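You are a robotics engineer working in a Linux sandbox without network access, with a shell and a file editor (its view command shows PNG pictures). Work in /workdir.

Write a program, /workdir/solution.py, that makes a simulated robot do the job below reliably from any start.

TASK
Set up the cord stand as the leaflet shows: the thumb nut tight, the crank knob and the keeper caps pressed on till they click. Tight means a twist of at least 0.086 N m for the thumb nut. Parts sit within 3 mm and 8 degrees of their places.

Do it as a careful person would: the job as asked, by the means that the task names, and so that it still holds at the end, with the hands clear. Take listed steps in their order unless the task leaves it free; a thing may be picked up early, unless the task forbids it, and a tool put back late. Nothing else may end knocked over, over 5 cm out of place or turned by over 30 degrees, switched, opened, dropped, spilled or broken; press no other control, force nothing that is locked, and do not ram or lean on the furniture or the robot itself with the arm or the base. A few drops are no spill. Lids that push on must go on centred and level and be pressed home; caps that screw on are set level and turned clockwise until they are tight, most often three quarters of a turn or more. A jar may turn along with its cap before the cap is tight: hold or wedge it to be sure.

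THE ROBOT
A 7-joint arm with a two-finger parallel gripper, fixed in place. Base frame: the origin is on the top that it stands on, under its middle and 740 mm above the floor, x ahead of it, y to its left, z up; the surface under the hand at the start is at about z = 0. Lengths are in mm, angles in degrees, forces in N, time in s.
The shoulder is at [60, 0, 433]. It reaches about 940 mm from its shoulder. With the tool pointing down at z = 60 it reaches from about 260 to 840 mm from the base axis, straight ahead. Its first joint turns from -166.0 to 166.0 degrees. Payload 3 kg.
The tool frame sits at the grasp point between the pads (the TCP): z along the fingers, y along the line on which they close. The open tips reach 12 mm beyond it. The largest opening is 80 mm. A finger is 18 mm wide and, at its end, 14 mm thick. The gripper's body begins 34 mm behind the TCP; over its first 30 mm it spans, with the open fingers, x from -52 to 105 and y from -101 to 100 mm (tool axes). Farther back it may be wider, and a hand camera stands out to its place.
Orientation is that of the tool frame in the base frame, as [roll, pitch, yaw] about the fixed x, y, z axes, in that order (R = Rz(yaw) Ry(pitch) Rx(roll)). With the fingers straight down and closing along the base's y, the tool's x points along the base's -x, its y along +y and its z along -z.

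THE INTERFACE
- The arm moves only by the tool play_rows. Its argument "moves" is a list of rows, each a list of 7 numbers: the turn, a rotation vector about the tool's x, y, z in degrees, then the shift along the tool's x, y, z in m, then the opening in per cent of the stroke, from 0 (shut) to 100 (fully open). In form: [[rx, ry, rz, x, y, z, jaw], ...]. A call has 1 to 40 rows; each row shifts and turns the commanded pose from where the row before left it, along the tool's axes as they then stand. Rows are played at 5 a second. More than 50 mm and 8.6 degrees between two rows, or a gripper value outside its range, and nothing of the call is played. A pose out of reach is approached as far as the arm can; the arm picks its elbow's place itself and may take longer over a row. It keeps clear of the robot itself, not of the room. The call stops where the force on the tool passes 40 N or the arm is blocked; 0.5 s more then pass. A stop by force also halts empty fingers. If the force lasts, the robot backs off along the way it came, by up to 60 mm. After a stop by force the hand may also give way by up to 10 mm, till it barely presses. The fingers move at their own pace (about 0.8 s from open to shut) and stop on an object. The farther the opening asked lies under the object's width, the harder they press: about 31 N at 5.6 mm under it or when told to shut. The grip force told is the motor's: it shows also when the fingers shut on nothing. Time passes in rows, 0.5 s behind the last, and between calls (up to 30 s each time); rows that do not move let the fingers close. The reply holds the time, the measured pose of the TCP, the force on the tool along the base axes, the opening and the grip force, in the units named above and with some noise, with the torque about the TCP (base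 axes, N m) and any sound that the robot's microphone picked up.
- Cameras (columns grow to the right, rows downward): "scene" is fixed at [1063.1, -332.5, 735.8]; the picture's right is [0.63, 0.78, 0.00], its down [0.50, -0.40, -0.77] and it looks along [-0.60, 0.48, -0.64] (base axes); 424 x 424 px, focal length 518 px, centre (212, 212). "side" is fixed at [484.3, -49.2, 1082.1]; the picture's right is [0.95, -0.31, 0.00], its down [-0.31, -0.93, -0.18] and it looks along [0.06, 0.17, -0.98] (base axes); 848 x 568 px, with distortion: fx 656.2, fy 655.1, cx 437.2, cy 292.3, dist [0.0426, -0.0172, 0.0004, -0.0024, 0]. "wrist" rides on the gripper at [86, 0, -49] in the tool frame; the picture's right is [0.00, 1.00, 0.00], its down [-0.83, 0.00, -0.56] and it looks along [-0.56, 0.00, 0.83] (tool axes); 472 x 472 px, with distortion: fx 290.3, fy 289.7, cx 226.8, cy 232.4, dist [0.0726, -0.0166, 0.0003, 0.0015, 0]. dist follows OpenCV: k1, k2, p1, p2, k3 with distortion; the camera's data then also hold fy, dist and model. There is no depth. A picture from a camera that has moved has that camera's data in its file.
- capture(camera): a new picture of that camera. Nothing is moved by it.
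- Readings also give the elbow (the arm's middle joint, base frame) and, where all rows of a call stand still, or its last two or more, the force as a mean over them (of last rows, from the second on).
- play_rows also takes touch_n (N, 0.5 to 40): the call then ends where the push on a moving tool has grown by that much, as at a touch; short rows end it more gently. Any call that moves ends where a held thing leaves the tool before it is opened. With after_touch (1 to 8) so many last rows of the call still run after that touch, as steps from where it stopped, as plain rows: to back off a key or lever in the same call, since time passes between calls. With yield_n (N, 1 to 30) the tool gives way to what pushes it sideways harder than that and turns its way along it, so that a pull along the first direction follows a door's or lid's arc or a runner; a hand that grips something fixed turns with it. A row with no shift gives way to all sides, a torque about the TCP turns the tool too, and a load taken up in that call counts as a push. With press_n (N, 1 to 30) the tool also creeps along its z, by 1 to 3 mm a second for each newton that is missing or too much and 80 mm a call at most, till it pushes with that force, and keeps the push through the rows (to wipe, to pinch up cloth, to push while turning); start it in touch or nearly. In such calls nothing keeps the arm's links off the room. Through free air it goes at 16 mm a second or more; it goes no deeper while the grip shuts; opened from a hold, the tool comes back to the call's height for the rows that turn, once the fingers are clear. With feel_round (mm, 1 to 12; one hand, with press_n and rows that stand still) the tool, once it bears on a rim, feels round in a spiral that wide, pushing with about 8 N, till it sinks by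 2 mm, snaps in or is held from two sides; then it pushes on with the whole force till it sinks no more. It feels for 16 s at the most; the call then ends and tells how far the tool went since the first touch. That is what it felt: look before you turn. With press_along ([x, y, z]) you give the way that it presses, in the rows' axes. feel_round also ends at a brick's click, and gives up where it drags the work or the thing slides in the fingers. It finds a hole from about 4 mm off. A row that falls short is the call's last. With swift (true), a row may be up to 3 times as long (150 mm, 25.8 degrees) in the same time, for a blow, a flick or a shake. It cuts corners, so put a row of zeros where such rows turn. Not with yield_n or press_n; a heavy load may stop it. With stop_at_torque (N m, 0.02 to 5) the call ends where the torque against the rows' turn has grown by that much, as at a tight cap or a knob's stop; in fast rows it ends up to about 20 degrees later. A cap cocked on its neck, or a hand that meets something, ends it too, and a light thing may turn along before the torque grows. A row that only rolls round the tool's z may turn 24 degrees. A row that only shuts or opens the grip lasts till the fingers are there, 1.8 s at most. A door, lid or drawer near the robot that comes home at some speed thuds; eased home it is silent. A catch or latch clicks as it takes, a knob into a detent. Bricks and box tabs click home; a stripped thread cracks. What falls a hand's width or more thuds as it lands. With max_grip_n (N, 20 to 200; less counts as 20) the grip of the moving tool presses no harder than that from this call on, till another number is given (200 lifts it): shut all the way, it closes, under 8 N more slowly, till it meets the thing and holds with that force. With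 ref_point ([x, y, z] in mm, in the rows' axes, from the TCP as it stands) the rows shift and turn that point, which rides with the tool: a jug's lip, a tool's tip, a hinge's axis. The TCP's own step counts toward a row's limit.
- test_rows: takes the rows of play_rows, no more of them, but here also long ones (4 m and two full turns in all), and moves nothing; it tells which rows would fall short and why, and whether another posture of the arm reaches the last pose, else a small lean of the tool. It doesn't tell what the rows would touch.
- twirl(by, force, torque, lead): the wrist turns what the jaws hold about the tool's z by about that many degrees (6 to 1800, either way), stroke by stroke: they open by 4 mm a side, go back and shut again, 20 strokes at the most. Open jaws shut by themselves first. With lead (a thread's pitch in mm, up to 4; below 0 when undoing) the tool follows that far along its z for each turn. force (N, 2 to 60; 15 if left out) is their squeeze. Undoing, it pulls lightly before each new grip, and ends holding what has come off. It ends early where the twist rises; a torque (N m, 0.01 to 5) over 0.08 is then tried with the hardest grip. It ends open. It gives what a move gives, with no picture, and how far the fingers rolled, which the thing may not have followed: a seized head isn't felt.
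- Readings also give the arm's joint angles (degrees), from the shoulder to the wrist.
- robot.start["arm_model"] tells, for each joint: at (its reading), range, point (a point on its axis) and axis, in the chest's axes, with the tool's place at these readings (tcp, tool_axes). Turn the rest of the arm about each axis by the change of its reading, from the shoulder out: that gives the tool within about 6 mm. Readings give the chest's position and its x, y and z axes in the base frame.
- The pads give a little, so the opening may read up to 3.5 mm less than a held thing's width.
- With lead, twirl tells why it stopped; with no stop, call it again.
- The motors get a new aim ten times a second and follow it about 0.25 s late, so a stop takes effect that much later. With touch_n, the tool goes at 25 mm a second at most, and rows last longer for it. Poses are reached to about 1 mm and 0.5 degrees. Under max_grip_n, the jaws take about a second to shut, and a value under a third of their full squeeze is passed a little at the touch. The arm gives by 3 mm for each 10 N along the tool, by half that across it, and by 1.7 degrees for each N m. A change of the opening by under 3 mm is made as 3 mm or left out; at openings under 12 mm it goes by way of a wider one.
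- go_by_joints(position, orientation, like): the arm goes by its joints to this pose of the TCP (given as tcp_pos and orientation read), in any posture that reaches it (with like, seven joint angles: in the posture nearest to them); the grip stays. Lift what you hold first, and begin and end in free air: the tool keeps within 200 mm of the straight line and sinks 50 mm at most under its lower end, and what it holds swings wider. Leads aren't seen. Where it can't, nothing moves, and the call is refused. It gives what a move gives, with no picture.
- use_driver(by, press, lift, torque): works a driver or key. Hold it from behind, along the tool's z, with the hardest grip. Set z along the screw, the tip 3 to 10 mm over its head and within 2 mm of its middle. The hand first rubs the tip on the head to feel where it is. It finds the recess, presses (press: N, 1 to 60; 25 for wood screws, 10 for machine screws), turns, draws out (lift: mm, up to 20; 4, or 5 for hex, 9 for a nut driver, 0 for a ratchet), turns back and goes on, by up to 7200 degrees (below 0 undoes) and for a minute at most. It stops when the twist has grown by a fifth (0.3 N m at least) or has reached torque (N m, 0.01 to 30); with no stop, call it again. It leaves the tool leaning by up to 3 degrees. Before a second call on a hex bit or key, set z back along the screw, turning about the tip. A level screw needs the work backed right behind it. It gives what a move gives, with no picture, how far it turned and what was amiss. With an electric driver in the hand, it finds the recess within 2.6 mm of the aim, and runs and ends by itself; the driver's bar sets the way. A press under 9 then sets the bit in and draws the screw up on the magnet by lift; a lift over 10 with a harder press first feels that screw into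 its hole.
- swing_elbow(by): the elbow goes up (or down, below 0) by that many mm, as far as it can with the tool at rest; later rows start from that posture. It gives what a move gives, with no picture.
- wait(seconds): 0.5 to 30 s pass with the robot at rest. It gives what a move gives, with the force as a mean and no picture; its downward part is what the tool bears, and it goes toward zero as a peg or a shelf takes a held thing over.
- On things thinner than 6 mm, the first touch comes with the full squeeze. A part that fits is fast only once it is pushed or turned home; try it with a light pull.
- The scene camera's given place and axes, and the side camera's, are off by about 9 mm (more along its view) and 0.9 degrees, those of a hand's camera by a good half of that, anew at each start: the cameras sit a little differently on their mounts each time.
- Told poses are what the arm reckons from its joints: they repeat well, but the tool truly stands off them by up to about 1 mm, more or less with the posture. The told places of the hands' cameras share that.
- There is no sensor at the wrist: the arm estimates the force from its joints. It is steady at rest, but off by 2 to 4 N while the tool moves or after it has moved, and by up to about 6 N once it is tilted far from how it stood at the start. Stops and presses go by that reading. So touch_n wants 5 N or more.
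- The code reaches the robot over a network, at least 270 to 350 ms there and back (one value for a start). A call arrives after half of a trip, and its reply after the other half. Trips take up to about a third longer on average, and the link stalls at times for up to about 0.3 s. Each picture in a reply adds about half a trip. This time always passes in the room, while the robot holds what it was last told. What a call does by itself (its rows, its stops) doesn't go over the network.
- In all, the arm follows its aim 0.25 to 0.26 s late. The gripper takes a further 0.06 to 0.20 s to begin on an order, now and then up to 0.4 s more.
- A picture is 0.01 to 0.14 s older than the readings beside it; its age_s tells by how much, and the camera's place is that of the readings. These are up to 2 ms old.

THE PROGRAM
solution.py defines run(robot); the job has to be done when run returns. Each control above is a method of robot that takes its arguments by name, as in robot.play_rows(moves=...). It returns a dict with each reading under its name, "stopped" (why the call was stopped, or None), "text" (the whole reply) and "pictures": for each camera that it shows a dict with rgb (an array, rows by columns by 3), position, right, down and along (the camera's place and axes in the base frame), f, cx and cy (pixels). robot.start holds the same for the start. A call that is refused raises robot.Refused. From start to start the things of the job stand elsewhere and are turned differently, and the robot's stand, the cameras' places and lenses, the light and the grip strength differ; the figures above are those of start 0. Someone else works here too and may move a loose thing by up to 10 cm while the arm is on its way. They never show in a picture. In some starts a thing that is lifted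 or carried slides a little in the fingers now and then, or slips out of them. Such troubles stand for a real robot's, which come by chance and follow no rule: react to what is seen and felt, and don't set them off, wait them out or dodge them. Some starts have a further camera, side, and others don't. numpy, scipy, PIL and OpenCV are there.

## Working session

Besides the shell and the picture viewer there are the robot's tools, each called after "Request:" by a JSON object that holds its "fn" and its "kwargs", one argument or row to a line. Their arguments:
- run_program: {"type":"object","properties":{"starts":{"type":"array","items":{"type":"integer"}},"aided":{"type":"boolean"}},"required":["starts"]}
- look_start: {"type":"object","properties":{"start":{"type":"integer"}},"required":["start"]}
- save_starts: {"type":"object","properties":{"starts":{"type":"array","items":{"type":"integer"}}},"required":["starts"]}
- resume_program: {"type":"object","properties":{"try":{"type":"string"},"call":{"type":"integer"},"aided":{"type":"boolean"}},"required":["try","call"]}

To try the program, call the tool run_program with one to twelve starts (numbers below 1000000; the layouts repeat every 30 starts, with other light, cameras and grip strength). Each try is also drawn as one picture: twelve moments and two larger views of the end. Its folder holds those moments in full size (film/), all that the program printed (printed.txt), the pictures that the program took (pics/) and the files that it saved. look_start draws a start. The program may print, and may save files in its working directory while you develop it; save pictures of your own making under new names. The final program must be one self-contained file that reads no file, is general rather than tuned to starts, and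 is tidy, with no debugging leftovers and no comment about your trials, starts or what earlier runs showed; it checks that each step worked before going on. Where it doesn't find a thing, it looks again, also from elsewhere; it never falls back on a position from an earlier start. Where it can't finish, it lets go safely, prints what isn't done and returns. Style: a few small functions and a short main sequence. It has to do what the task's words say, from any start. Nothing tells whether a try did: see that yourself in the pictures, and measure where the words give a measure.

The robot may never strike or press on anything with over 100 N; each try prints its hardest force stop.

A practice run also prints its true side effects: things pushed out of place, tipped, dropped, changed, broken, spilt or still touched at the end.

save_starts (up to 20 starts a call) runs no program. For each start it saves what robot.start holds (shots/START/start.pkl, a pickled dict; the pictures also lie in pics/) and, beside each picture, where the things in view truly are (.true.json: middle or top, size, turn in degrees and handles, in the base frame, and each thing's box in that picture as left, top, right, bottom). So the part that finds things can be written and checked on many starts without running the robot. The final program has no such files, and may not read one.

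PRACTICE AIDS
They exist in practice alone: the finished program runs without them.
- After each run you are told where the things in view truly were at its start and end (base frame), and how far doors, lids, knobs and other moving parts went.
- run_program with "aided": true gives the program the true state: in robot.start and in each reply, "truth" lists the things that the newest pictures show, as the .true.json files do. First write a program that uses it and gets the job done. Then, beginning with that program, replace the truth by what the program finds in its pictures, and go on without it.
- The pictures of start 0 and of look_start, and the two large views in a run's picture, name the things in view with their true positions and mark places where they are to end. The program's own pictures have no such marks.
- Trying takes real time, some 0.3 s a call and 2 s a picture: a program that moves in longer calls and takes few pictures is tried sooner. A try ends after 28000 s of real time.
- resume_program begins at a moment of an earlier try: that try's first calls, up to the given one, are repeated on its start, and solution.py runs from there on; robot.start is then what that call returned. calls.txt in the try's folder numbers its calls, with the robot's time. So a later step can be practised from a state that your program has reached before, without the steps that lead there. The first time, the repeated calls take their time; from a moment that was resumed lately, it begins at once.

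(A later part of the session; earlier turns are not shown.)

```bash
cd /workdir/dev && cat base.py arm.py
```

```text
"""Sets up the cord stand in the order of its leaflet.

Lengths are in mm and angles in degrees. Once the stand is found, all places are in its frame:
the origin is on the table under its middle, x runs along the board, y toward the leaflet.
"""
import heapq
from collections import namedtuple
from functools import cache
from itertools import product

import cv2
import numpy as np
from scipy.optimize import least_squares
from scipy.spatial.transform import Rotation

UP = np.array([0.0, 0.0, 1.0])
BOARD = (305, 120, 9)   # half length, half width, top
PLATE = (132, 75, 23)

# What stands on the plate and the board, as upright cylinders.
Post = namedtuple('Post', 'x y radius top')
STUD, AXLE, ROLLER_PIN = Post(2, 0, 3, 93), Post(80, 20, 4, 84), Post(80, -34, 3, 67)
SPINDLES = [Post(-98, 38, 4, 91), Post(-98, -38, 4, 91)]
SOCKETS = [Post(-40, 30, 14, 37), Post(-40, -30, 14, 37)]
PEDESTALS = [post._replace(radius=11, top=49) for post in (STUD, AXLE, ROLLER_PIN)]
EYE_HOLDERS = [Post(-190, -15, 14, 21), Post(-260, -15, 14, 21)]
DISC_RAILS = [Post(178, -20, 17, 16), Post(233, -20, 17, 16)]


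class Trouble(Exception):
    """A step did not go as planned."""


# ---------------------------------------------------------------- geometry

def unit(v):
    return np.asarray(v, float) / (np.linalg.norm(v) + 1e-12)


def heading(yaw):
    return np.array([np.cos(np.radians(yaw)), np.sin(np.radians(yaw)), 0.0])


def azimuth(v):
    return np.degrees(np.arctan2(v[1], v[0]))


def wrap(angle, low=-180):
    return (angle - low) % 360 + low


def spin(yaw):
    return np.array([heading(yaw), heading(yaw + 90), UP]).T


def rotation(vector):
    return cv2.Rodrigues(np.asarray(vector, float))[0]


def tilted(yaw, tilt):
    """The upright direction, tipped toward the heading yaw."""
    return heading(yaw) * np.sin(np.radians(tilt)) + UP * np.cos(np.radians(tilt))


class Pose(namedtuple('Pose', 'p yaw lean', defaults=[0])):
    """The fingers close across the heading yaw; the hand tips toward it by lean, camera behind."""

    @property
    def R(self):
        y, z = heading(self.yaw + 90), -tilted(self.yaw, self.lean)
        return np.array([np.cross(y, z), y, z]).T

    def raised(self, distance):
        return self._replace(p=self.p + distance * UP)

    def backed(self, distance):
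        return self._replace(p=self.p + distance * tilted(self.yaw, self.lean))

    def resembles(self, other):
        turn = max(abs(wrap(self.yaw - other.yaw)), abs(self.lean - other.lean))
        return turn < 20 and np.linalg.norm(self.p - other.p) < 20


# ---------------------------------------------------------------- pictures

class View:
    """A picture with its camera. calib: the stand's x, y, z, yaw and six errors of the camera mount."""

    def __init__(self, picture, calib):
        self.picture = picture
        self.log = np.log(cv2.GaussianBlur(picture['rgb'].astype(np.float32), (0, 0), 0.7) + 4)
        self.focal = np.array([picture['f'], picture.get('fy', picture['f'])])
        self.middle = np.array([picture['cx'], picture['cy']])
        self.dist = np.array(picture.get('dist', np.zeros(5)), float)
        self.place(calib)

    def place(self, calib):
        told = np.array([self.picture[k] for k in ('right', 'down', 'along')], float).T
        turn = spin(-calib[3])
        self.R = turn @ told @ rotation(np.radians(calib[7:]))
        self.p = turn @ (self.picture['position'] + told @ calib[4:7] - calib[:3])
        return self

    def project(self, points):
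        d = (points - self.p) @ self.R
        depth = np.maximum(d[..., 2], 1)
        x, y = d[..., 0] / depth, d[..., 1] / depth
        k1, k2, p1, p2, _ = self.dist
        r2 = np.minimum(x * x + y * y, 2.5)
        gain = 1 + k1 * r2 + k2 * r2 * r2
        bent = [x * gain + 2 * p1 * x * y + p2 * (r2 + 2 * x * x), y * gain + p1 * (r2 + 2 * y * y) + 2 * p2 * x * y]
        return np.stack(bent, -1) * self.focal + self.middle

    def hit(self, pixels, z):
        """Where the rays through the pixels meet the height z."""
        flat = (np.asarray(pixels, float) - self.middle) / self.focal
        xy = cv2.undistortPoints(flat.reshape(-1, 1, 2), np.eye(3), self.dist).reshape(-1, 2)
        rays = np.c_[xy, np.ones(len(xy))] @ self.R.T
        return (self.p + rays * (z - self.p[2]) / np.minimum(rays[:, 2:], -0.01)).reshape(*flat.shape[:-1], 3)

    def shows(self, pixels, margin=4):
        """Whether the pixels lie in the picture and clear of the open fingers."""
        u, v = pixels[..., 0], pixels[..., 1]
        rows, cols = self.log.shape[:2]
        inside = (u > margin) & (u < cols - margin) & (v > margin) & (v < rows - margin)
        fingers = (v > 300 - margin) & (abs(u - 229) > 108 - margin) & ('dist' in self.picture)
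        return inside & ~fingers

    def at(self, points, image=None):
        return sample(self.log if image is None else image, self.project(points))


def sample(image, pixels):
    q = np.atleast_2d(pixels[..., 0]).astype(np.float32), np.atleast_2d(pixels[..., 1]).astype(np.float32)
    values = cv2.remap(image, *q, cv2.INTER_LINEAR, borderMode=cv2.BORDER_REPLICATE)
    return values.reshape(pixels.shape[:-1] + image.shape[2:])


def grid(xs, ys, z):
    x, y = np.meshgrid(xs, ys)
    return np.dstack([x, y, np.full(x.shape, float(z))])


def line(a, b, n):
    """Edge samples, each a point and the edge's direction."""
    a, b = np.array(a, float), np.array(b, float)
    return np.c_[a + (b - a) * (np.arange(n)[:, None] + 0.5) / n, np.tile(unit(b - a), (n, 1))]


def rectangle(x, y, hx, hy, z, n):
    corners = [(x - hx, y - hy, z), (x + hx, y - hy, z), (x + hx, y + hy, z), (x - hx, y + hy, z)]
    return [line(corners[i - 1], corners[i], n) for i in range(4)]


def circle(centre, axis, radius, n):
    a = unit(np.cross(axis, [0.31, 0.83, 0.46]))
    b, angles = np.cross(axis, a), np.arange(n)[:, None] * 2 * np.pi / n
    return np.hstack([centre + radius * (a * np.cos(angles) + b * np.sin(angles)), b * np.cos(angles) - a * np.sin(angles)])


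def flanks(foot, top, radius, eye, n):
    """The two straight outlines of a cylinder, seen from eye."""
    axis = unit(np.subtract(top, foot))
    toward = eye - foot - axis * np.dot(eye - foot, axis)
    c = min(radius / np.linalg.norm(toward), 1)
    offsets = [radius * (unit(toward) * c + side * np.cross(axis, unit(toward)) * np.sqrt(1 - c * c)) for side in (1, -1)]
    return [line(foot + o, top + o, n) for o in offsets]


def snap(view, edges, reach, strength):
    """The strongest edge in the picture near each sample: its pixel, its normal, whether there is one."""
    at = view.project(edges[:, :3])
    along = view.project(edges[:, :3] + 0.1 * edges[:, 3:]) - at
    along /= np.linalg.norm(along, axis=1)[:, None] + 1e-9
    normal = np.c_[-along[:, 1], along[:, 0]]
    steps = np.arange(-reach - 1, reach + 1.01, 0.5)
    across = at[:, None] + normal[:, None] * steps[:, None]
    profile = sum(sample(view.log, across + k * along[:, None]) for k in (-1.5, 0, 1.5)) / 3
    slope = strength(profile)
    best = np.argmax(slope[:, 1:-1], 1) + 1
    a, b, c = (slope[np.arange(len(best)), best + k] for k in (-1, 0, 1))
    shift = steps[best + 1] + 0.25 * (a - c) / np.minimum(a - 2 * b + c, -1e-6)
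    return at + normal * shift[:, None], normal, (b >= a) & (b >= c) & (b > 0.05) & view.shows(at)


def any_edge(profile):
    """The strength of an edge, with changes of hue counting more than those of light."""
    colour = np.exp(profile)
    change = (colour[:, 2:] - colour[:, :-2]) / colour.mean(1, keepdims=True)
    grey = change.mean(2, keepdims=True)
    return np.linalg.norm(np.concatenate([grey, 2.5 * (change - grey)], 2), axis=2)


def wood_edge(profile):
    return abs((profile[:, 2:] - profile[:, :-2]) @ [1, -1, 0])


# ---------------------------------------------------------------- the stand

def find_board(view):
    """The board's rough place in the base frame, as (match, x, y, yaw); the yaw may be half a turn off."""
    xs, ys = np.arange(-600, 1000, 6), np.arange(-1000, 1000, 6)
    pixels = view.project(grid(xs, ys, BOARD[2]))
    colour, seen = sample(view.log, pixels), view.shows(pixels)
    warmth = colour[..., 0] - colour[..., 1]
    warmth = np.clip(warmth - np.percentile(warmth[seen], 15) - 0.3, -0.3, 0.3) * seen   # the green table is the coldest
    best = (0, 0, 0, 0)
    for yaw in range(0, 180, 3):
        x, y, _ = np.moveaxis(abs(grid(*[np.arange(-390, 391, 6)] * 2, 0) @ spin(yaw)), -1, 0)
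        wood = (x < BOARD[0]) & (y < BOARD[1]) & ~((x < PLATE[0]) & (y < PLATE[1]))
        green = (x < BOARD[0] + 35) & (y < BOARD[1] + 35) & ~wood
        match = cv2.filter2D(warmth, -1, np.float32(wood / wood.sum() - green / green.sum()), borderType=0)
        row, col = np.unravel_index(np.argmax(match), match.shape)
        best = max(best, (match[row, col], xs[col], ys[row], yaw))
    return best


def stand_edges(eye, fine):
    """The edges of the bare stand that show as outlines from eye."""
    edges = rectangle(0, 0, PLATE[0] - 0.2, PLATE[1] - 0.2, PLATE[2] - 2, 30) + rectangle(0, 0, *BOARD[:2], BOARD[2] - 1, 30)
    edges = [e for e in edges if np.cross(e[0, 3:], eye - e[0, :3])[2] > 10]
    if fine:
        for x, y, radius, top in [STUD, AXLE, ROLLER_PIN] + SPINDLES:
            tip = np.array([x, y, top], float)
            edges += flanks(tip - 14 * UP, tip - 2 * UP, radius, eye, 8) + [circle(tip, UP, radius - 1, 10)]
        for x, y, _, _ in SOCKETS:
            edges += rectangle(x, y, 9.85, 9.85, 37, 5) + rectangle(x, y, 4.35, 4.35, 37, 3)
    return np.vstack(edges)


def fit_stand(views, calib, reaches):
    """Refines the calibration on the stand's edges; also gives the share of them that were found."""
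    spread = np.array([50, 50, 5, 6, 6, 6, 0.6, 0.6, 0.6])   # of all but z, which stays 0
    for reach in reaches:
        edges = [stand_edges(v.place(calib).p, reach < 6) for v in views]
        found = [snap(v, e, reach, any_edge if reach < 6 else wood_edge) for v, e in zip(views, edges)]

        def misses(x):
            return np.concatenate([((v.place(np.insert(x, 2, 0)).project(e[:, :3]) - at) * normal).sum(1)[ok]
                                   for v, e, (at, normal, ok) in zip(views, edges, found)]
                                  + [(x - np.r_[calib[[0, 1, 3]], np.zeros(6)]) / spread])
        fit = least_squares(misses, np.delete(calib, 2), loss='cauchy', f_scale=reach / 4, max_nfev=8)
        calib = np.insert(fit.x, 2, 0)
    shown = sum(v.shows(v.place(calib).project(e[:, :3])).sum() for v, e in zip(views, edges))
    return calib, (abs(fit.fun) < 1).sum() / max(shown, 100)


def lettering(views):
    """How much more white lettering lies on the plate's front strip than on its back strip."""
    strip = grid(np.arange(-30, 50), np.arange(-66, -53), PLATE[2])
    return sum(np.sign(side[0]) * v.at(strip * side)[..., 0].std()
               for v in views for side in ([1, 1, 1], [-1, -1, 1]))
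from base import *

# ---------------------------------------------------------------- the arm

CAMERA, SIGHT = np.array([86, 0, -49]), np.array([-0.56, 0, 0.83])   # in the tool frame
TRAVEL_HEIGHT = 170
LEANS = range(-35, 51, 5)   # the hand's body stays off the table at these
UNDER_WRIST = np.array([[x, y, -65] for x in range(-75, 76, 25) for y in range(-75, 76, 25)])
JOINT_RESERVE = np.array([[4, 4, 4, 39, 55, 4, 6], [-4, -4, -4, -2, -55, -4, -6]])


def block(*spans, step=6.5):
    """Points on a box, given by its spans along x, y and z, without those of its inside and its back."""
    points = np.stack(np.meshgrid(*[np.linspace(a, b, int(abs(b - a) / step) + 2) for a, b in spans]), -1)
    shell = np.ones(points.shape[:3], bool)
    shell[1:-1, 1:-1, 1:] = False
    return points[shell]


@cache
def hand_points(opening):
    """Points on the outside of the fingers, the gripper's body, the camera with its mount, and the wrist."""
    pad = opening / 2
    finger = np.vstack([block((-9, 9), (pad, pad + 14), (12, -6)), block((-11, 11), (pad, pad + 24), (-14, -26))])
    return np.vstack([finger, finger * [1, -1, 1],
                      block((-15, 15), (-97, 97), (-34, -35)), block((-20, 20), (-101, 101), (-38, -54)),
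                      block((-26, 26), (-102, 102), (-62, -68)), block((-32, 32), (-102, 102), (-75, -95), step=20),
                      block((-52, -20), (-28, 28), (-45, -70)), block((74, 106), (-20, 20), (-53, -70)),
                      block((-53, 106), (-45, 45), (-72, -95), step=12), block((-60, 60), (-60, 60), (-130, -250), step=45)])


def viewpoint(target, yaw, lean, height):
    """The pose with the fingers at this height from which the wrist camera looks straight at the target."""
    R = Pose(target, yaw, lean).R
    eye, sight = R @ CAMERA, R @ SIGHT
    return Pose(target - eye + sight * (height + eye[2] - target[2]) / sight[2], yaw, lean)


class Arm:
    """Moves the hand in the stand's frame and keeps track of the commanded pose."""

    def __init__(self, robot):
        self.robot, self.reply = robot, robot.start
        self.opening, self.load = 80, 0   # load: how far a held part reaches from the grasp point
        self.sounds, self.shut_at = '', None
        self.set_calib(np.zeros(10))

    def set_calib(self, calib):
        self.calib, self.turn = np.array(calib, float), spin(calib[3])
        self.pivot = ([60, 0, 0] - self.calib[:3]) @ self.turn
        self.pose = self.measured()

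    def measured(self):
        R = self.turn.T @ Rotation.from_euler('xyz', self.reply['orientation'], degrees=True).as_matrix()
        yaw = azimuth(R[:, 1]) - 90
        lean = np.degrees(np.arctan2(-R[:, 2] @ heading(yaw), -R[2, 2]))
        return Pose((self.reply['tcp_pos'] - self.calib[:3]) @ self.turn, yaw, lean)

    def tool_at(self, angles):
        """The tool's place and its axes (as rows) in the base frame at these joint angles."""
        model = self.robot.start['arm_model']
        p, axes = np.array(model['tcp']), np.array(model['tool_axes'])
        for point, axis, change in list(zip(model['point'], model['axis'], np.radians(angles - model['at'])))[::-1]:
            turn = rotation(change * np.array(axis)).T
            p, axes = (p - point) @ turn + point, axes @ turn
        return p + self.reply['chest position'], axes

    def in_base(self, pose):
        return self.turn @ pose.p + self.calib[:3], (self.turn @ pose.R).T

    def joints(self, pose):
        """Joint angles for the pose, with the elbow high and a reserve at each end, and by how far they miss it."""
        goal, goal_axes = self.in_base(pose)

        def misses(angles):
            p, axes = self.tool_at(angles)
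            return np.r_[p - goal, (p - goal + 200 * (axes - goal_axes)).ravel(), angles[2] / 100]
        bearing = self.bearing(pose.p)
        low, high = np.array(self.robot.start['arm_model']['range']).T + JOINT_RESERVE
        guess = [wrap(bearing + self.calib[3]), 20, 5, 130, 0, 40, wrap(bearing - pose.yaw, -225)]
        fit = least_squares(misses, np.clip(guess, low + 1, high - 1), bounds=(low, high), max_nfev=30, ftol=1e-3)
        return fit.x, np.linalg.norm(fit.fun[:-1]) / 2

    def bearing(self, point):
        return azimuth(point - self.pivot)

    def distance(self, points):
        return np.linalg.norm((points - self.pivot)[..., :2], axis=-1)

    def outline(self, pose, opening):
        """Points on the hand and under the wrist's joint, which stands out toward the arm's base."""
        R, inward = pose.R, -heading(self.bearing(pose.p))
        joint = 88 * unit(inward - (inward @ R[:, 2]) * R[:, 2]) - 207 * R[:, 2]
        return pose.p + np.vstack([hand_points(opening) @ R.T, joint + UNDER_WRIST])

    def in_reach(self, point):
        """The nearest point over which the upright hand moves with ease."""
        return self.pivot + np.clip(self.distance(point), 340, 720) * heading(self.bearing(point)) + point[2] * UP

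    def way_up(self, pose):
        """The poses from this one to an upright one at the travel height, in easy reach and off the leaflet."""
        x, y, z = pose.p
        top = self.in_reach(np.array([x, y if z > 280 else min(y, 110), max(z, TRAVEL_HEIGHT + self.load)]))
        return [pose.raised(min(top[2] - z, max(0.6 * self.distance(pose.p) - 90, 10), 90)), Pose(top, pose.yaw)]

    def arc(self, goal):
        """Closely spaced poses from here to the goal, at height 0, that go round the arm's base and spare its wrist."""
        def polar(pose):
            bearing = wrap(self.bearing(pose.p), -180 - self.calib[3])
            return np.array([self.distance(pose.p), bearing, wrap(pose.yaw - bearing, -135), pose.lean])
        first, last = polar(self.pose), polar(goal)
        n = int(max(np.linalg.norm(goal.p - self.pose.p) / 20, abs(last - first)[2:].max() / 7)) + 2
        return [Pose(self.pivot * [1, 1, 0] + distance * heading(bearing), bearing + turn, lean)
                for distance, bearing, turn, lean in np.linspace(first, last, n)]

    def strain(self, pose):
        """What it costs the arm to get to the pose: a hand near its own base, a swung elbow, a wound or bent wrist."""
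        near = self.distance(pose.p + hand_points(40) @ pose.R.T).min()
        if near < 85 or abs(wrap(self.bearing(pose.p) - pose.yaw + 45)) > 155:
            return np.inf
        q, miss = self.joints(pose)
        excess = np.maximum([150 - near, abs(q[2]) - 15, abs(q[6] + 45) - 110, -q[5]], 0)
        return 4 * miss + excess @ [0.5, 0.5, 0.125, 0.5] if miss < 25 else np.inf

    def rows(self, poses, step):
        rows, last = [], self.pose
        for pose in poses:
            turn = Rotation.from_matrix(last.R.T @ pose.R).as_rotvec()
            n = int(np.ceil(max(np.linalg.norm(pose.p - last.p) / step, np.degrees(np.linalg.norm(turn)) / 8)))
            for i in range(n):
                shift = (pose.p - last.p) @ last.R @ rotation(turn * i / n) / n
                rows.append([*np.degrees(turn / n).tolist(), *(shift / 1000).tolist(), self.opening / 0.8])
            last = pose
        return rows

    def row(self, *turn):
        return [*turn, 0, 0, 0, 0, 0, 0][:6] + [self.opening / 0.8]

    def call(self, control, **arguments):
        """Runs a control, notes what was heard and where the fingers last closed in; tells whether it ran through."""
        gap, self.reply = self.gap, control(**arguments)
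        self.sounds += str(self.reply.get('heard', ''))
        if self.opening == 0 and self.gap < gap - 3:
            self.shut_at = self.measured().p
        return not self.reply['stopped'] and 'out of reach' not in self.reply['text']

    def play(self, rows, **options):
        return self.call(self.robot.play_rows, moves=rows, **options)

    def move(self, *poses, step=30, **options):
        """Moves straight through the poses; tells whether it got to the last one."""
        rows = self.rows(poses, step)
        played = all(self.play(rows[first:first + 40], **options) for first in range(0, len(rows), 40))
        arrived = np.linalg.norm(self.measured().p - poses[-1].p) < 2.5
        self.pose = poses[-1] if played and arrived else self.measured()
        return arrived

    def reaches(self, *poses):
        """Whether the arm would get through the poses and up again."""
        rows = [self.row(), *self.rows([*poses, *self.way_up(poses[-1])], 50)]
        return 'would fall short' not in self.robot.test_rows(moves=rows[:40])

    def rise(self):
        """Goes up to the travel height; where the arm's own body is in the way, it goes outward first."""
        via, top = self.way_up(self.pose)
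        for outward in 0, 10, 20, 30, 30:
            if self.move(via, top) or self.pose.p[2] > TRAVEL_HEIGHT + self.load - 15:
                return
            via = self.pose._replace(p=self.pose.p + outward * heading(self.bearing(self.pose.p)))
        raise Trouble('the arm does not get up')

    def by_joints(self, place, like):
        """Tells whether the arm took the order to go to the place in that posture."""
        turns = Rotation.from_matrix(place[1].T).as_euler('xyz', degrees=True)
        try:
            self.call(self.robot.go_by_joints, position=place[0].tolist(), orientation=turns.tolist(), like=like.tolist())
        except self.robot.Refused:
            return False
        return True

    def swing(self, pose):
        """Goes to the pose by the joints. A flipped wrist is unwound in steps; one at its end is freed by tipping."""
        like = self.joints(pose)[0]
        for tip in (6, 0), (-6, 6), (-6, -6), (6, -6), (0, 6):
            steps = np.linspace(self.reply['joint angles'], like, 6)[1:-1]
            if self.by_joints(self.in_base(pose), like):
                if 'left the tool' not in self.reply['text']:
                    self.pose = self.measured() if self.reply['stopped'] else pose
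                    return not self.reply['stopped']
            elif not all(self.by_joints(self.tool_at(angles), angles) for angles in steps):
                self.play([self.row(*tip)] * 2)
        self.pose = self.measured()
        return False

    def cross(self, top):
        """Goes to an upright pose at the travel height, in legs that are too short to swing wide."""
        for point in np.linspace(self.pose.p, top.p, int(np.linalg.norm(top.p - self.pose.p) / 260) + 2)[1:]:
            pose = Pose(self.in_reach(point), top.yaw + self.bearing(point) - self.bearing(top.p))
            if not self.swing(pose):
                raise Trouble('the arm found no way')

    def travel(self, goal, last, opening):
        """Goes up, across and down to the goal, unless the way there, on to the last pose or back would fall short."""
        self.rise()
        hover, top = self.way_up(goal)
        self.cross(top)
        if self.opening > 0:
            self.grip(opening)
        return self.reaches(hover, goal, last) and self.move(hover, goal)

    def grip(self, opening):
        if opening != self.opening:
            self.opening = min(opening, 80)
            self.play([self.row()])

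    @property
    def gap(self):
        return self.reply['finger_gap']

    def holds(self, width):
        return self.opening == 0 and abs(self.gap + 1 - width) < 2.5

    def press(self, force, **options):
        self.play([self.row()] * 10, press_n=force, press_along=(-UP @ self.pose.R).tolist(), **options)
        self.pose = self.measured()

    def look(self):
        return View(self.robot.capture(camera='wrist')['pictures']['wrist'], self.calib)
```

```bash
cd /workdir/dev && cat vis.py
```

```text
from arm import *

# ---------------------------------------------------------------- the parts

# A round part. bevel: at its closed end, 0 if it has none; slab: how much of it, from the top, has its
# colour; looks: its usual width in a picture; gap: its width between the fingers; grip: the grasp point,
# above its middle; hub: the radius of a narrower foot. The guide eye is described by its ring, the wheel by its disc.
Kind = namedtuple('Kind', 'name colour radius height bore bevel slab looks gap grip hub', defaults=[0])
EYE = Kind('guide eye', 'pink', 9, 8, 4.5, 0, 8, 16, 8, 6)
DISC = Kind('tension disc', 'steel', 15, 6, 3.5, 0, 1, 30, 30, 11)
SPRING = Kind('spring', 'steel', 6, 16, 0, 0, 16, 14.5, 12, 5.5)
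NUT = Kind('thumb nut', 'yellow', 12.5, 13, 3, 0, 9, 25, 25, 7, hub=6)
ROLLER = Kind('pinch roller', 'grey', 12, 14, 3.5, 0, 14, 26.5, 24, 6.5)
WHEEL = Kind('measuring wheel', 'yellow', 40, 12, 0, 0, 12, 80, 24, 19.5)
KNOB = Kind('crank knob', 'red', 8, 26, 3.5, 2, 26, 22, 16, 7)
SPOOL = Kind('cord spool', 'blue', 25.5, 55, 4.5, 0, 3, 48, 51, 24)
CAP = Kind('keeper cap', 'black', 10, 16, 4.5, 2, 16, 21.5, 20, 5.5)
SHADES = {CAP: -0.9, ROLLER: -0.15, SPRING: -0.1, DISC: 0.2}   # tell the colourless parts apart
CRANK_RADIUS, CRANK_HEIGHT = 28, 12
CRANK_PIN = Post(AXLE.x + CRANK_RADIUS, AXLE.y, 2.5, 73)   # where the leaflet shows it
STEM = 38   # from the middle of a guide eye's ring to its foot
FAN = np.array([heading(a)[:2] for a in range(0, 360, 12)])


def floor_at(p, margin=0):
    x, y = abs(p[..., 0]) - margin, abs(p[..., 1]) - margin
    return np.maximum(*[top * ((x < hx) & (y < hy)) for hx, hy, top in (BOARD, PLATE)])


def support(kind, p):
    """The height at which such a part usually rests there: a disc on its rails, an eye's ring on its stem."""
    if kind is DISC and any(np.hypot(p[0] - rails.x, p[1] - rails.y) < 15 for rails in DISC_RAILS):
        return 16
    return floor_at(p) + (STEM - EYE.radius) * (kind is EYE)


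def sided(kind):
    """Whether it matters which end is up."""
    return bool(kind.bevel or kind.hub)


def half_height(kind, tilt):
    return kind.radius * abs(np.sin(np.radians(tilt))) + kind.height / 2 * abs(np.cos(np.radians(tilt)))


class Part(namedtuple('Part', 'kind centre axis')):
    """A round part; its axis points from its foot to its top."""

    def rims(self, view):
        """Points round what has the part's colour; of a spool, that is the flange toward the view."""
        k = self.kind
        side = -1 if k is SPOOL and (view.p - self.centre) @ self.axis < 0 else 1
        profile = [(k.radius, k.slab), (k.radius, k.bevel), (k.radius - k.bevel, 0)] + [(k.hub, k.height)] * (k.hub > 0)
        ring = circle(0, self.axis, 1, 32)[:, :3]
        return np.vstack([self.end(side) - side * depth * self.axis + radius * ring for radius, depth in profile])

    def end(self, side):
        return self.centre + side * self.axis * self.kind.height / 2

    def edges(self, view):
        """Edge samples on the part's outline, and on the rim and bore of the end that faces the view."""
        points = self.rims(view)
        pixels = view.project(points)
        ring = cv2.convexHull(pixels.astype(np.float32), returnPoints=False)[:, 0]
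        ring = np.r_[ring, ring[0]]
        length = np.r_[0, np.cumsum(np.linalg.norm(np.diff(pixels[ring], axis=0), axis=1))]
        spots = np.linspace(0, length[-1], 48, endpoint=False)
        a, b = (np.array([np.interp(spots + d, length, c, period=length[-1]) for c in points[ring].T]).T for d in (-0.3, 0.3))
        edges = [np.c_[(a + b) / 2, (b - a) / np.linalg.norm(b - a, axis=1)[:, None]]]
        facing = unit(view.p - self.centre) @ self.axis
        if abs(facing) > 0.45 and self.kind.bore and not (self.kind.bevel and facing > 0):
            end, radius = self.end(np.sign(facing)), facing < 0 and self.kind.hub or self.kind.radius
            edges += [circle(end, self.axis, self.kind.bore, 16), circle(end, self.axis, radius, 24)]
        return np.vstack(edges)

    def motions(self, n):
        """The first n ways to move: three shifts, a swing about the upright, a tip."""
        tip = unit(np.cross(self.axis, UP + [1e-3, 0, 0]))
        return np.r_[np.eye(6)[:3], np.c_[np.zeros((2, 3)), [np.cross(self.axis, tip), tip]]][:n]

    def moved(self, change):
        return self._replace(centre=self.centre + change[:3], axis=rotation(change[3:] / 10) @ self.axis)

    def silhouette(self, view):
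        outline = cv2.convexHull(np.int32(view.project(self.rims(view)).round()))
        return cv2.fillConvexPoly(np.zeros(view.log.shape[:2], np.uint8), outline, 1) > 0

    def mean(self, view, mask):
        """The mean of one of the view's masks within the part's outline."""
        inside = self.silhouette(view)
        return view.masks[mask][inside].sum() / max(inside.sum(), 1)

    def cover(self, view):
        return self.mean(view, self.kind.colour)

    def explains(self, other):
        """Whether the other sighting is of this part's colour and too near to be a part of its own."""
        along = (other.centre - self.centre) @ self.axis
        across = np.linalg.norm(other.centre - self.centre - along * self.axis)
        distance = np.hypot(max(abs(along) - self.kind.height / 2, 0), max(across - self.kind.radius, 0))
        return distance < 0.9 * other.kind.radius and (other.kind is self.kind or {self.kind, other.kind} < set(SHADES))

    def posts(self):
        """The room that the part takes up, however it is turned."""
        (x, y, z), k = self.centre, self.kind
        if k is WHEEL:
            return [Post(x, y, k.radius, z + 3), Post(x, y, k.gap / 2, z + 18)]
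        return [Post(x, y, max(k.radius, k.height / 2) + 2, z + max(k.height / 2, 10))]

    @property
    def tilt(self):
        return np.degrees(np.arccos(np.clip(self.axis[2], -1, 1)))


def settled(part):
    """The part moved onto what it rests on, if that is near."""
    around = circle(part.centre, UP, part.kind.radius / 2, 8)[:, :3]
    levels = np.r_[floor_at(around), [support(part.kind, p) for p in around]]
    sunk = min(levels + half_height(part.kind, part.tilt) - part.centre[2], key=abs)
    return part._replace(centre=part.centre + UP * sunk * (abs(sunk) < 5))


def resting(kind, point):
    """A part as it would usually rest at that point or below it."""
    return Part(kind, np.r_[point[:2], support(kind, point) + half_height(kind, 90 * (kind is EYE))], UP)


def reference_colour(views):
    """The colour half way between the board's and the table's: the pictures' white balance."""
    patches = grid(range(-280, 280, 4), range(-112, -84, 4), BOARD[2]), grid(range(-280, 280, 6), range(-300, -140, 6), 0)
    return np.mean([np.median(np.vstack([v.at(patch)[v.shows(v.project(patch))] for v in views]), 0) for patch in patches], 0)


def morph(mask, how, size):
    return cv2.morphologyEx(np.uint8(mask), how, cv2.getStructuringElement(cv2.MORPH_ELLIPSE, (size, size))) > 0


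def colour_masks(view, balance):
    """The pixels of each colour. 'bare' are table, board and plate; 'shade' is the brightness against those."""
    r, light, b = np.moveaxis(np.float32(view.log - balance), -1, 0)
    red, blue = r - light, b - light
    pale = blue + 0.36 * red
    bare = (abs(pale) < 0.11) & (abs(red) < 0.33)
    shade = light - cv2.blur(light * bare, (61, 61)) / (cv2.blur(np.float32(bare), (61, 61)) + 1e-3)
    grey, dull = (pale > 0.125) & (red < 0.19) & (blue < 0.45), (red < 0.4) & (blue < 0.45)
    masks = {'grey': morph(grey | dull & (shade < -0.8), cv2.MORPH_OPEN, 5),
             'black': morph(grey & (shade < 0.15) | dull & (shade < -0.62), cv2.MORPH_OPEN, 7),
             'steel': morph(grey, cv2.MORPH_CLOSE, 5),
             'yellow': (pale < -0.17) & (shade > -1) | (pale < -0.4),
             'red': (red > 0.55) & (pale > 0.1),
             'blue': morph(blue > 0.33, cv2.MORPH_OPEN, 9),
             'pink': (pale > 0.16) & (red > 0.12) & (red < 0.5)}
    masks = {name: morph(mask, cv2.MORPH_CLOSE, 3) for name, mask in masks.items()}
    return masks | {'bare': bare, 'green': bare & (red < -0.08), 'shade': shade}


def halves(blob):
    """The two ends of a blob that has a waist, as it has where two parts touch."""
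    hull = cv2.convexHull(blob, returnPoints=False)[:, 0]
    bays = []
    for first, last in zip(np.sort(hull), np.r_[np.sort(hull)[1:], hull.min() + len(blob)]):
        shore = blob[np.arange(first, last + 1) % len(blob)] - blob[first]
        depths = abs(shore @ unit([shore[-1, 1], -shore[-1, 0]]))
        bays.append((depths.max(), (first + depths.argmax()) % len(blob)))
    (depth, a), (_, b) = sorted(bays)[-2:]
    a, b = sorted((a, b))
    return [blob[a:b + 1], np.r_[blob[b:], blob[:a + 1]]] if depth > 1.5 + len(blob) / 200 else []


def blobs(view, mask):
    outlines = cv2.findContours(np.uint8(mask), cv2.RETR_EXTERNAL, cv2.CHAIN_APPROX_NONE)[0]
    whole = [c[:, 0] for c in outlines if len(c) > 11 and view.shows(c, 1).all()]
    return whole + [half for blob in whole for half in halves(blob) if len(half) > 11]


def oddness(view, blob, kind, point):
    """How much the blob's size differs from what a part of this kind shows at that point."""
    depth = max((point - view.p) @ view.R[:, 2], 1)
    area = (cv2.contourArea(cv2.convexHull(blob)) + len(blob) / 2) * depth / np.linalg.norm(point - view.p)
    return abs(np.log(2 * np.sqrt(area / np.pi) * depth / view.focal[0] / kind.looks))


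def sightings(view):
    """Blobs that may be loose parts, as (doubt, part); the parts are taken to be upright."""
    masks = view.masks
    families = [(masks['grey'] | masks['steel'], SHADES), (masks['yellow'], [NUT, WHEEL])]
    for mask, kinds in families + [(masks[kind.colour], [kind]) for kind in (EYE, KNOB, SPOOL)]:
        for blob in blobs(view, mask):
            middle, guesses = (blob.min(0) + blob.max(0)) / 2, []
            shade = np.median(sample(masks['shade'], middle + 0.6 * (blob - middle)))
            for kind in kinds:
                rise = kind.height - kind.slab / 2
                point = view.hit(middle, rise + support(kind, view.hit(middle, rise + 9)))
                doubt = 10 * oddness(view, blob, kind, point) + 3 * abs(shade - SHADES.get(kind, shade))
                guesses.append((doubt, Part(kind, point - (rise - kind.height / 2) * UP, UP)))
            doubt, part = min(guesses, key=lambda g: g[0])
            around = sample(np.float32(masks['bare']), middle + 1.7 * (blob - middle)).mean()
            distance = np.linalg.norm(part.centre - view.p)
            on_lettering = (abs(part.centre[:2] - [10, -62]) < [50, 12]).all()
            if distance < 450 and (doubt < 9 if part.kind is SPOOL else doubt < 4.5 and around > 0.4):
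                yield doubt + distance / 100 - 2 * around + 10 * on_lettering, part


def blob_extents(view, kind, near):
    """How far the blob that is most like the part reaches in each direction of the picture, or None."""
    leeway = max(25, kind.height) * view.focal[0] / np.linalg.norm(near - view.p)
    found = [(np.linalg.norm(b.mean(0) - view.project(near)) / leeway + 2 * oddness(view, b, kind, near), b)
             for b in blobs(view, view.masks[kind.colour])]
    cost, blob = min(found, key=lambda f: f[0], default=(9, None))
    return (blob @ FAN.T).max(0) + 0.4 if cost < 2.5 else None


def sighted(seen, part, rest):
    """The part moved to where the blobs' middles point, with its lowest point at the height rest."""
    rise = (part.kind.height - part.kind.slab) / 2 * abs(part.axis[2])
    height = rest + half_height(part.kind, part.tilt) + rise
    points = [v.hit(2 * e @ FAN / len(FAN), height) for v, e in seen]
    return part._replace(centre=np.median(points, 0) - rise * UP)


def fit_blobs(seen, start, freedom, rest):
    """Fits the part's outline to the blobs (view, extents), with its lowest point near the height rest."""
    def misses(x):
        part = start.moved(x[1:] @ freedom)
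        lowest = part.centre[2] - half_height(part.kind, part.tilt)
        return np.concatenate([(v.project(part.rims(v)) @ FAN.T).max(0) + x[0] - e for v, e in seen]
                              + [[x[0], (lowest - rest) / 1.5], x[4:] / 100])
    fit = least_squares(misses, np.zeros(1 + len(freedom)), loss='soft_l1', f_scale=0.7, max_nfev=10)
    fit = least_squares(misses, fit.x, loss='arctan', f_scale=1.2, max_nfev=8)
    return fit.cost / len(seen), start.moved(fit.x[1:] @ freedom)


def fit_edges(views, part, freedom):
    """Refines a part's pose on its edges; also gives the share of them that were found."""
    for reach in 3, 2, 1.5:
        edges = [part.edges(v) for v in views]
        found = [snap(v, e, reach, any_edge) for v, e in zip(views, edges)]

        def misses(x):
            change = x @ freedom
            points = [(e[:, :3] - part.centre) @ rotation(change[3:] / 10).T + part.centre + change[:3] for e in edges]
            return np.concatenate([((v.project(p) - at) * normal).sum(1)[ok]
                                   for v, p, (at, normal, ok) in zip(views, points, found)] + [change / 4])
        fit = least_squares(misses, np.zeros(len(freedom)), loss='cauchy', f_scale=reach / 3, max_nfev=8)
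        part = part.moved(fit.x @ freedom)
    return part, (abs(fit.fun[:-6]) < 0.8).sum() / sum(map(len, edges))


def like_a_foot(views, part, side):
    """Above 0 if that end looks like the part's foot, which has a dark bore or a hub; below 0 if it is plain."""
    kind, end, evidence = part.kind, part.end(side), 0
    for view in views:
        def ring(radius):
            return view.at(circle(end, part.axis, radius, 16)[:, :3]).mean(1)
        if kind.hub:
            contrast = 2 * np.std([ring(kind.hub + d) for d in (0, 1.5, 3)])
        else:
            contrast = np.median(ring(kind.radius - 2.5)) - np.median(ring(kind.bore / 2))
        evidence += max(unit(view.p - end) @ part.axis * side - 0.15, 0) * (np.clip(contrast, 0, 0.6) - 0.22)
    return evidence


def objections(views, part):
    """What speaks against a pose: a top that looks like a foot, too dark a shade, a rim sunk into the floor."""
    kind, rims = part.kind, part.rims(views[0])
    wrong_end = like_a_foot(views, part, 1) - like_a_foot(views, part, -1) if sided(kind) else 0
    darkness = SHADES.get(kind, -9) - np.mean([part.mean(view, 'shade') for view in views])
    sunk = (floor_at(rims, -3) - rims[:, 2]).max()
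    return 12 * wrong_end + 60 * max(darkness - 0.35, 0) + 2 * max(sunk - 4, 0)


def ways_to_rest(kind, near):
    """Starting axes, each with the number of ways it may move and a cost for being unusual."""
    at_edge = np.ptp(floor_at(circle(near, UP, kind.radius + 9, 16))) > 0
    ways = [(UP, 3, 0)] + [(heading(a), 4, 1) for a in range(0, 180, 45)]
    ways += [(tilted(a, 30), 5, 2 if at_edge else 8) for a in range(0, 360, 90)]
    return ways + [(-axis, n, cost + 0.3) for axis, n, cost in ways if sided(kind)]


def hypotheses(views, kind, near):
    """The poses in which the views may show the part, as (cost, misfit of its outline, part), best first.
    A lying spool may turn a flange to one view only; the others still show its edges."""
    top = near + (kind.height - kind.slab) / 2 * UP
    seen = [(v, e) for v in views for e in [blob_extents(v, kind, top)] if e is not None]
    if len(seen) < (1 if kind is SPOOL else 2):
        return []
    views, fits, found = views if kind is SPOOL else [v for v, _ in seen], [], []
    for axis, n, cost in ways_to_rest(kind, near):
        rest = support(kind, near) if n < 5 else floor_at(near, -kind.radius)
        start = sighted(seen, Part(kind, near, axis), rest)
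        misfit, part = fit_blobs(seen, start, start.motions(n), rest)
        fits.append((cost + misfit, misfit, n, part))
    for cost, misfit, n, part in sorted(fits, key=lambda f: f[0]):
        alike = [part.axis @ other.axis for _, _, other in found]
        if len(found) < 5 and all((a if sided(kind) else abs(a)) < 0.98 for a in alike):
            part, share = fit_edges(views, part, part.motions(n)) if kind is not SPRING else (part, 0.7)
            found.append((cost - 0.5 * misfit - 20 * share + objections(views, part), misfit, part))
    return sorted(found, key=lambda f: f[0])


def crank_angle(views, wheel):
    """The heading from the wheel's middle to its crank pin, which is grey where the wheel is yellow."""
    angles = np.arange(0, 360, 0.5)
    tips = wheel.end(1) + CRANK_HEIGHT * wheel.axis + CRANK_RADIUS * np.array([heading(a) for a in angles])
    greyness = [v.at(tips, cv2.GaussianBlur(v.log[..., 2] - v.log[..., 0], (0, 0), 2)) for v in views]
    greyness = np.array([g - np.percentile(g, 30) for g in greyness])
    return angles[np.argmax(greyness.min(0) + 0.2 * greyness.sum(0))]


def stem_direction(views, eye):
    """The way from a guide eye's ring along its stem, which shows as steel and most often ends on the floor."""
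    if eye.centre[2] > floor_at(eye.centre) + STEM - 3 and abs(eye.axis[2]) < 0.15:
        return -UP
    ways = np.array([tilted(yaw, tilt) for yaw in range(0, 360, 2) for tilt in range(30, 180, 2)])
    ways = ways[abs(ways @ eye.axis) < 0.3]
    points = eye.centre + EYE.height / 2 * UP + np.arange(14, STEM, 4)[:, None, None] * ways
    steel = [v.at(points, cv2.GaussianBlur(np.float32(v.masks['steel']), (0, 0), 4)).sum(0) for v in views]
    feet = eye.centre + STEM * ways
    aloft = np.minimum(abs(feet[:, 2] - floor_at(feet) - EYE.height / 2), 6)
    return ways[np.argmax(sum(steel) + np.min(steel, 0) - 0.3 * aloft)]
```

```bash
cd /workdir/dev && cat scene.py
```

```text
from vis import *

# ---------------------------------------------------------------- the work place

MAP_X, MAP_Y, MAP_STEP = 700, 500, 4


class Scene:
    """What is known of the table: the stand and all on it, the loose parts, other things in the way."""

    def __init__(self, robot, needed):
        self.arm = Arm(robot)
        self.posts = [STUD, AXLE, ROLLER_PIN, *SPINDLES, *SOCKETS, *PEDESTALS, *EYE_HOLDERS, *DISC_RAILS]
        self.loose = [(-9, resting(kind, np.array(holder[:2])))
                      for kind, holders in ((EYE, EYE_HOLDERS), (DISC, DISC_RAILS)) for holder in holders]
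        self.clutter = np.full((2 * MAP_Y // MAP_STEP, 2 * MAP_X // MAP_STEP), -99.0)
        self.balance, self.surveys = None, 0
        self.needed, self.mounted = needed, []
        self.held = None   # the grasp of the part in the fingers
        self.aimed_at, self.tried = [], []   # places and grasps tried in this step
        self.refuted = []   # parts that were not where they seemed to be

    def room(self, points, target=None, least_radius=0, slack=0):
        """The least distance of the points from all that stands on the table but the target and smaller loose parts.
        The clutter is taken to be lower by slack."""
        parts = [part for doubt, part in self.loose if doubt < 10 and part.kind.radius > least_radius]
        posts = np.array(self.posts + [post for part in parts for post in part.posts()])
        if target:
            posts = posts[np.hypot(*(posts[:, :2] - target.centre[:2]).T) > target.kind.gap / 2 + 5]
        x, y, z = points[points[:, 2] < 125 + self.arm.load].T[:, :, None]
        gaps = np.maximum(np.hypot(x - posts[:, 0], y - posts[:, 1]) - posts[:, 2], z - posts[:, 3])
        return min(gaps.min(initial=99), (points[:, 2] - self.clutter_at(points)).min() + slack)

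    def clutter_at(self, points):
        return sample(self.clutter, (points[:, :2] + [MAP_X, MAP_Y]) / MAP_STEP)

    def crowding(self, poses, opening, target):
        """What it costs that the hand comes near other things at these poses and on its way down to them.
        Small loose parts and the clutter's height are known with doubt, so they do not rule a pose out.
        Nor does a graze at the last pose, to which the hand feels its way."""
        hover, top = self.arm.way_up(poses[0])
        way = [Pose(hover.p + t * (top.p - hover.p), top.yaw, (1 - t) * hover.lean) for t in (0, 0.2, 0.5, 1)]
        cost = 0
        for i, pose in enumerate(poses[::-1] + way):
            points = self.arm.outline(pose, opening)
            room = self.room(points, target)
            overlap = 1.5 - self.room(points, target, least_radius=20, slack=25) if room < 1.5 else 0
            if overlap > (0 if i else 4):
                return np.inf
            cost = max(cost, 3 * (12 - room) if room >= 1.5 else 300 + 60 * max(overlap, 0))
        return cost

    def lowest_clear(self, pose):
        """The pose raised till the hand and the part in it are well clear of everything."""
        while True:
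            points = self.arm.outline(pose, self.held.width)
            part_room = min(self.room(pose.p[None]), pose.p[2] - floor_at(pose.p, self.arm.load) - 15) - self.arm.load
            if part_room > 10 and min(self.room(points), (points[:, 2] - floor_at(points, 5)).min()) > 10:
                return pose
            pose = pose.raised(6)

    def carry(self, goal):
        """Takes the held part to the goal, no higher than need be, so that it falls softly if it slips."""
        arc = self.arm.arc(goal)
        heights = np.array([self.lowest_clear(pose).p[2] for pose in arc])
        ramps = 20 * np.maximum(abs(np.subtract.outer(*[range(len(arc))] * 2)) - 1, 0)
        route = [pose.raised(height) for pose, height in zip(arc, (heights - ramps).max(1))]
        return self.arm.move(route[0], step=8) and self.arm.move(*route[1:], goal)

    def go(self, options, target=None, short=lambda pose: pose):
        """Takes the hand short of the best option (cost, pose, opening) that it has room for and that the arm reaches.
        The costs of crowding, of strain and of being like a refused pose are added as an option comes to the top."""
        arm, options, refused = self.arm, list(options), []
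        queue = sorted((option[0], -2, i) for i, option in enumerate(options))
        while queue and queue[0][0] < np.inf and len(refused) < 30:
            cost, stage, i = heapq.heappop(queue)
            pose, opening = options[i][1:3]
            if stage == -2:
                heapq.heappush(queue, (cost + self.crowding([short(pose), pose], opening, target), -1, i))
            elif stage == -1:
                heapq.heappush(queue, (cost + arm.strain(pose), 0, i))
            elif stage < len(refused):
                heapq.heappush(queue, (cost + 60 * sum(map(pose.resembles, refused[stage:])), len(refused), i))
            elif self.held and self.carry(short(pose)) and arm.reaches(pose) or arm.travel(short(pose), pose, opening):
                return options[i]
            else:
                refused += [pose] * (10 if arm.reply['stopped'] else 1)
        raise Trouble('the hand has no room or does not reach there')

    def look(self):
        view = self.arm.look()
        if self.balance is not None:
            self.note(view)
        return view

    def look_at(self, target, height, turn, lean=0, part=None):
        """Looks at the target from about that side (against its bearing), or from the next best one."""
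        def option(swing, tip):
            pose = viewpoint(target, self.arm.bearing(target) + turn + swing, tip, height)
            hidden = part and self.room(np.linspace(target, pose.p + pose.R @ CAMERA, 50), part) < part.kind.radius
            return abs(swing) / 4 + abs(tip - lean) / 3 + (30 if hidden else 0), pose, 80
        self.go(option(swing, tip) for swing in range(-180, 180, 20) for tip in range(-10, 51, 10))
        return self.look()

    def note(self, view):
        """Strikes out the sightings that the view belies and adds its own, keeping the surest of each part."""
        def belied(part):
            shown = view.shows(view.project(part.rims(view))).all() and np.linalg.norm(part.centre - view.p) < 300
            return shown and part.cover(view) < 0.05 and self.room(np.linspace(part.centre, view.p, 120), part) > 10
        view.masks = colour_masks(view, self.balance)
        self.loose = [(doubt, part) for doubt, part in self.loose if doubt < -5 or not belied(part)]
        for doubt, part in sightings(view):
            if self.room(np.linspace(part.centre, view.p, 120), least_radius=99) > 3:
                same = [s for s in self.loose if s[1].kind is part.kind and self.near(s[1], part.centre)]
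                doubt += 5 * sum(other.kind is part.kind and self.near(other, part.centre) for other in self.refuted)
                self.forget(part)
                self.loose.append(min(same + [(doubt, part)], key=lambda s: s[0]))
        self.loose = [(doubt, part) for doubt, part in self.loose if part.kind in self.needed]

    def expect(self, kind, point):
        """Notes where to look first for such a part."""
        self.loose.append((-11, resting(kind, point)))

    @staticmethod
    def near(part, point):
        return np.hypot(*(part.centre - point)[:2]) < part.kind.radius + 10

    def forget(self, part):
        self.loose = [s for s in self.loose if s[1].kind is not part.kind or not self.near(s[1], part.centre)]

    def tries(self, part):
        return sum(self.near(part, point) for point in self.aimed_at)

    def survey(self):
        """Looks over the whole table, from another side each time."""
        turn, self.surveys = 100 * self.surveys, self.surveys + 1
        rows = [(100, (-300, -100, 100, 280)), (-60, (330, 110, -110, -330)), (-220, (-330, -110, 110, 330))]
        return [self.look_at(np.array([x, y, 0.0]), 200, turn) for y, xs in rows for x in xs]

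    def map_clutter(self, views):
        """Large areas without table are things 60 mm high. From the first long strip behind the board, the leaflet rises."""
        floor = grid(range(-MAP_X, MAP_X, MAP_STEP), range(-MAP_Y, MAP_Y, MAP_STEP), 0)
        seen = [v.shows(v.project(floor)) & (np.linalg.norm(floor - v.p, axis=2) < 750) for v in views]
        green = sum(v.at(floor, np.float32(v.masks['green'])) * s for v, s in zip(views, seen)) / np.maximum(sum(seen), 1)
        things = morph(cv2.blur(np.maximum(green, floor_at(floor) > 0), (7, 7)) < 0.45, cv2.MORPH_OPEN, 23)
        x, y = floor[..., 0], floor[..., 1]
        paper = (cv2.blur(green, (41, 1)) < 0.55) & (y > BOARD[1] + 20) & (abs(x) < BOARD[0] + 20)
        feet = MAP_Y - MAP_STEP * np.maximum.accumulate(paper).sum(0)
        leaflet = (y - np.maximum(feet, np.median(feet[abs(x[0]) < PLATE[0]]) - 8)) * np.tan(np.radians(55))
        self.clutter = np.where(things | (leaflet > 0), np.clip(leaflet, 60 * things, 270), -99.0)

    def find_stand(self):
        """Finds the stand in the scene picture, or else by looking round, and checks it from above."""
        arm = self.arm
        rough = find_board(View(arm.robot.start['pictures']['scene'], arm.calib))
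        for x, y in [rough[1:3]] + [550 * heading(bearing)[:2] for bearing in (0, 35, -35, 70, -70)]:
            view = self.look_at(np.array([x, y, 20.0]), 300, 0, lean=10)
            match, x, y, yaw = find_board(view)
            calib, share = fit_stand([view], np.r_[x, y, 0, yaw, np.zeros(6)], (12, 8))
            if match > 0.15 and share > 0.5 and abs(lettering([view])) > 0.03:
                calib[3] += 180 * (lettering([view]) < 0)
                arm.set_calib(calib)
                return view
        raise Trouble('the stand was not found')

    def explore(self):
        """Measures the stand and the camera's mount, and takes stock of the table."""
        views = [self.find_stand()]
        for turn, lean, height in (-80, 0, 170), (0, 20, 150), (90, 0, 150), (180, 0, 190):
            views.append(self.look_at(40 * UP, height, turn, lean))
        self.arm.set_calib(fit_stand(views, self.arm.calib, (20, 12, 8, 5, 3, 2))[0])
        views += self.survey()
        calib, share = fit_stand(views, self.arm.calib, (4, 2, 1.5))
        if share < 0.5:
            raise Trouble('the stand could not be measured')
        self.arm.set_calib(calib)
        self.balance = reference_colour(views)
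        for view in views:
            view.masks = colour_masks(view, self.balance)
        self.map_clutter(views)
        for view in views:
            self.note(view)

    def inspect(self, guess):
        """Looks at a part from three sides; gives its pose and the views, or None if it is not there."""
        kind = guess.kind
        again = 40 * sum(np.linalg.norm(other.centre - guess.centre) < 40 for other in self.refuted)
        views = [self.look_at(guess.centre, 110 + guess.centre[2], turn + again, part=guess) for turn in (-75, 45, 165)]
        self.forget(guess)
        for view, other in product(views, self.mounted):
            if other.kind.colour == kind.colour:
                view.masks[kind.colour] &= ~morph(other.silhouette(view), cv2.MORPH_DILATE, 7)
        for cost, misfit, part in hypotheses(views, kind, guess.centre)[:1]:
            in_place = any(other.kind is kind and np.linalg.norm(other.centre - part.centre) < 10 for other in self.mounted)
            if cost < 5 and misfit < 17 and not in_place:
                part = settled(part)
                self.loose = [s for s in self.loose if not part.explains(s[1])] + [(-10, part)]
                return part, views
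        self.refuted.append(guess)

    def find(self, kind):
        """Goes through the places where such a part was seen; if it is at none, surveys the table anew.
        What the fingers keep missing may be something else, so it is trusted less each time."""
        for anew in False, True, True:
            if anew:
                self.survey()
            for _ in range(6):
                guesses = [s for s in self.loose if s[1].kind is kind and (anew or self.tries(s[1]) < 3)]
                found = guesses and self.inspect(min(guesses, key=lambda s: s[0] + 6 * self.tries(s[1]))[1])
                if found:
                    return found
        raise Trouble(f'no {kind.name} was found')
```

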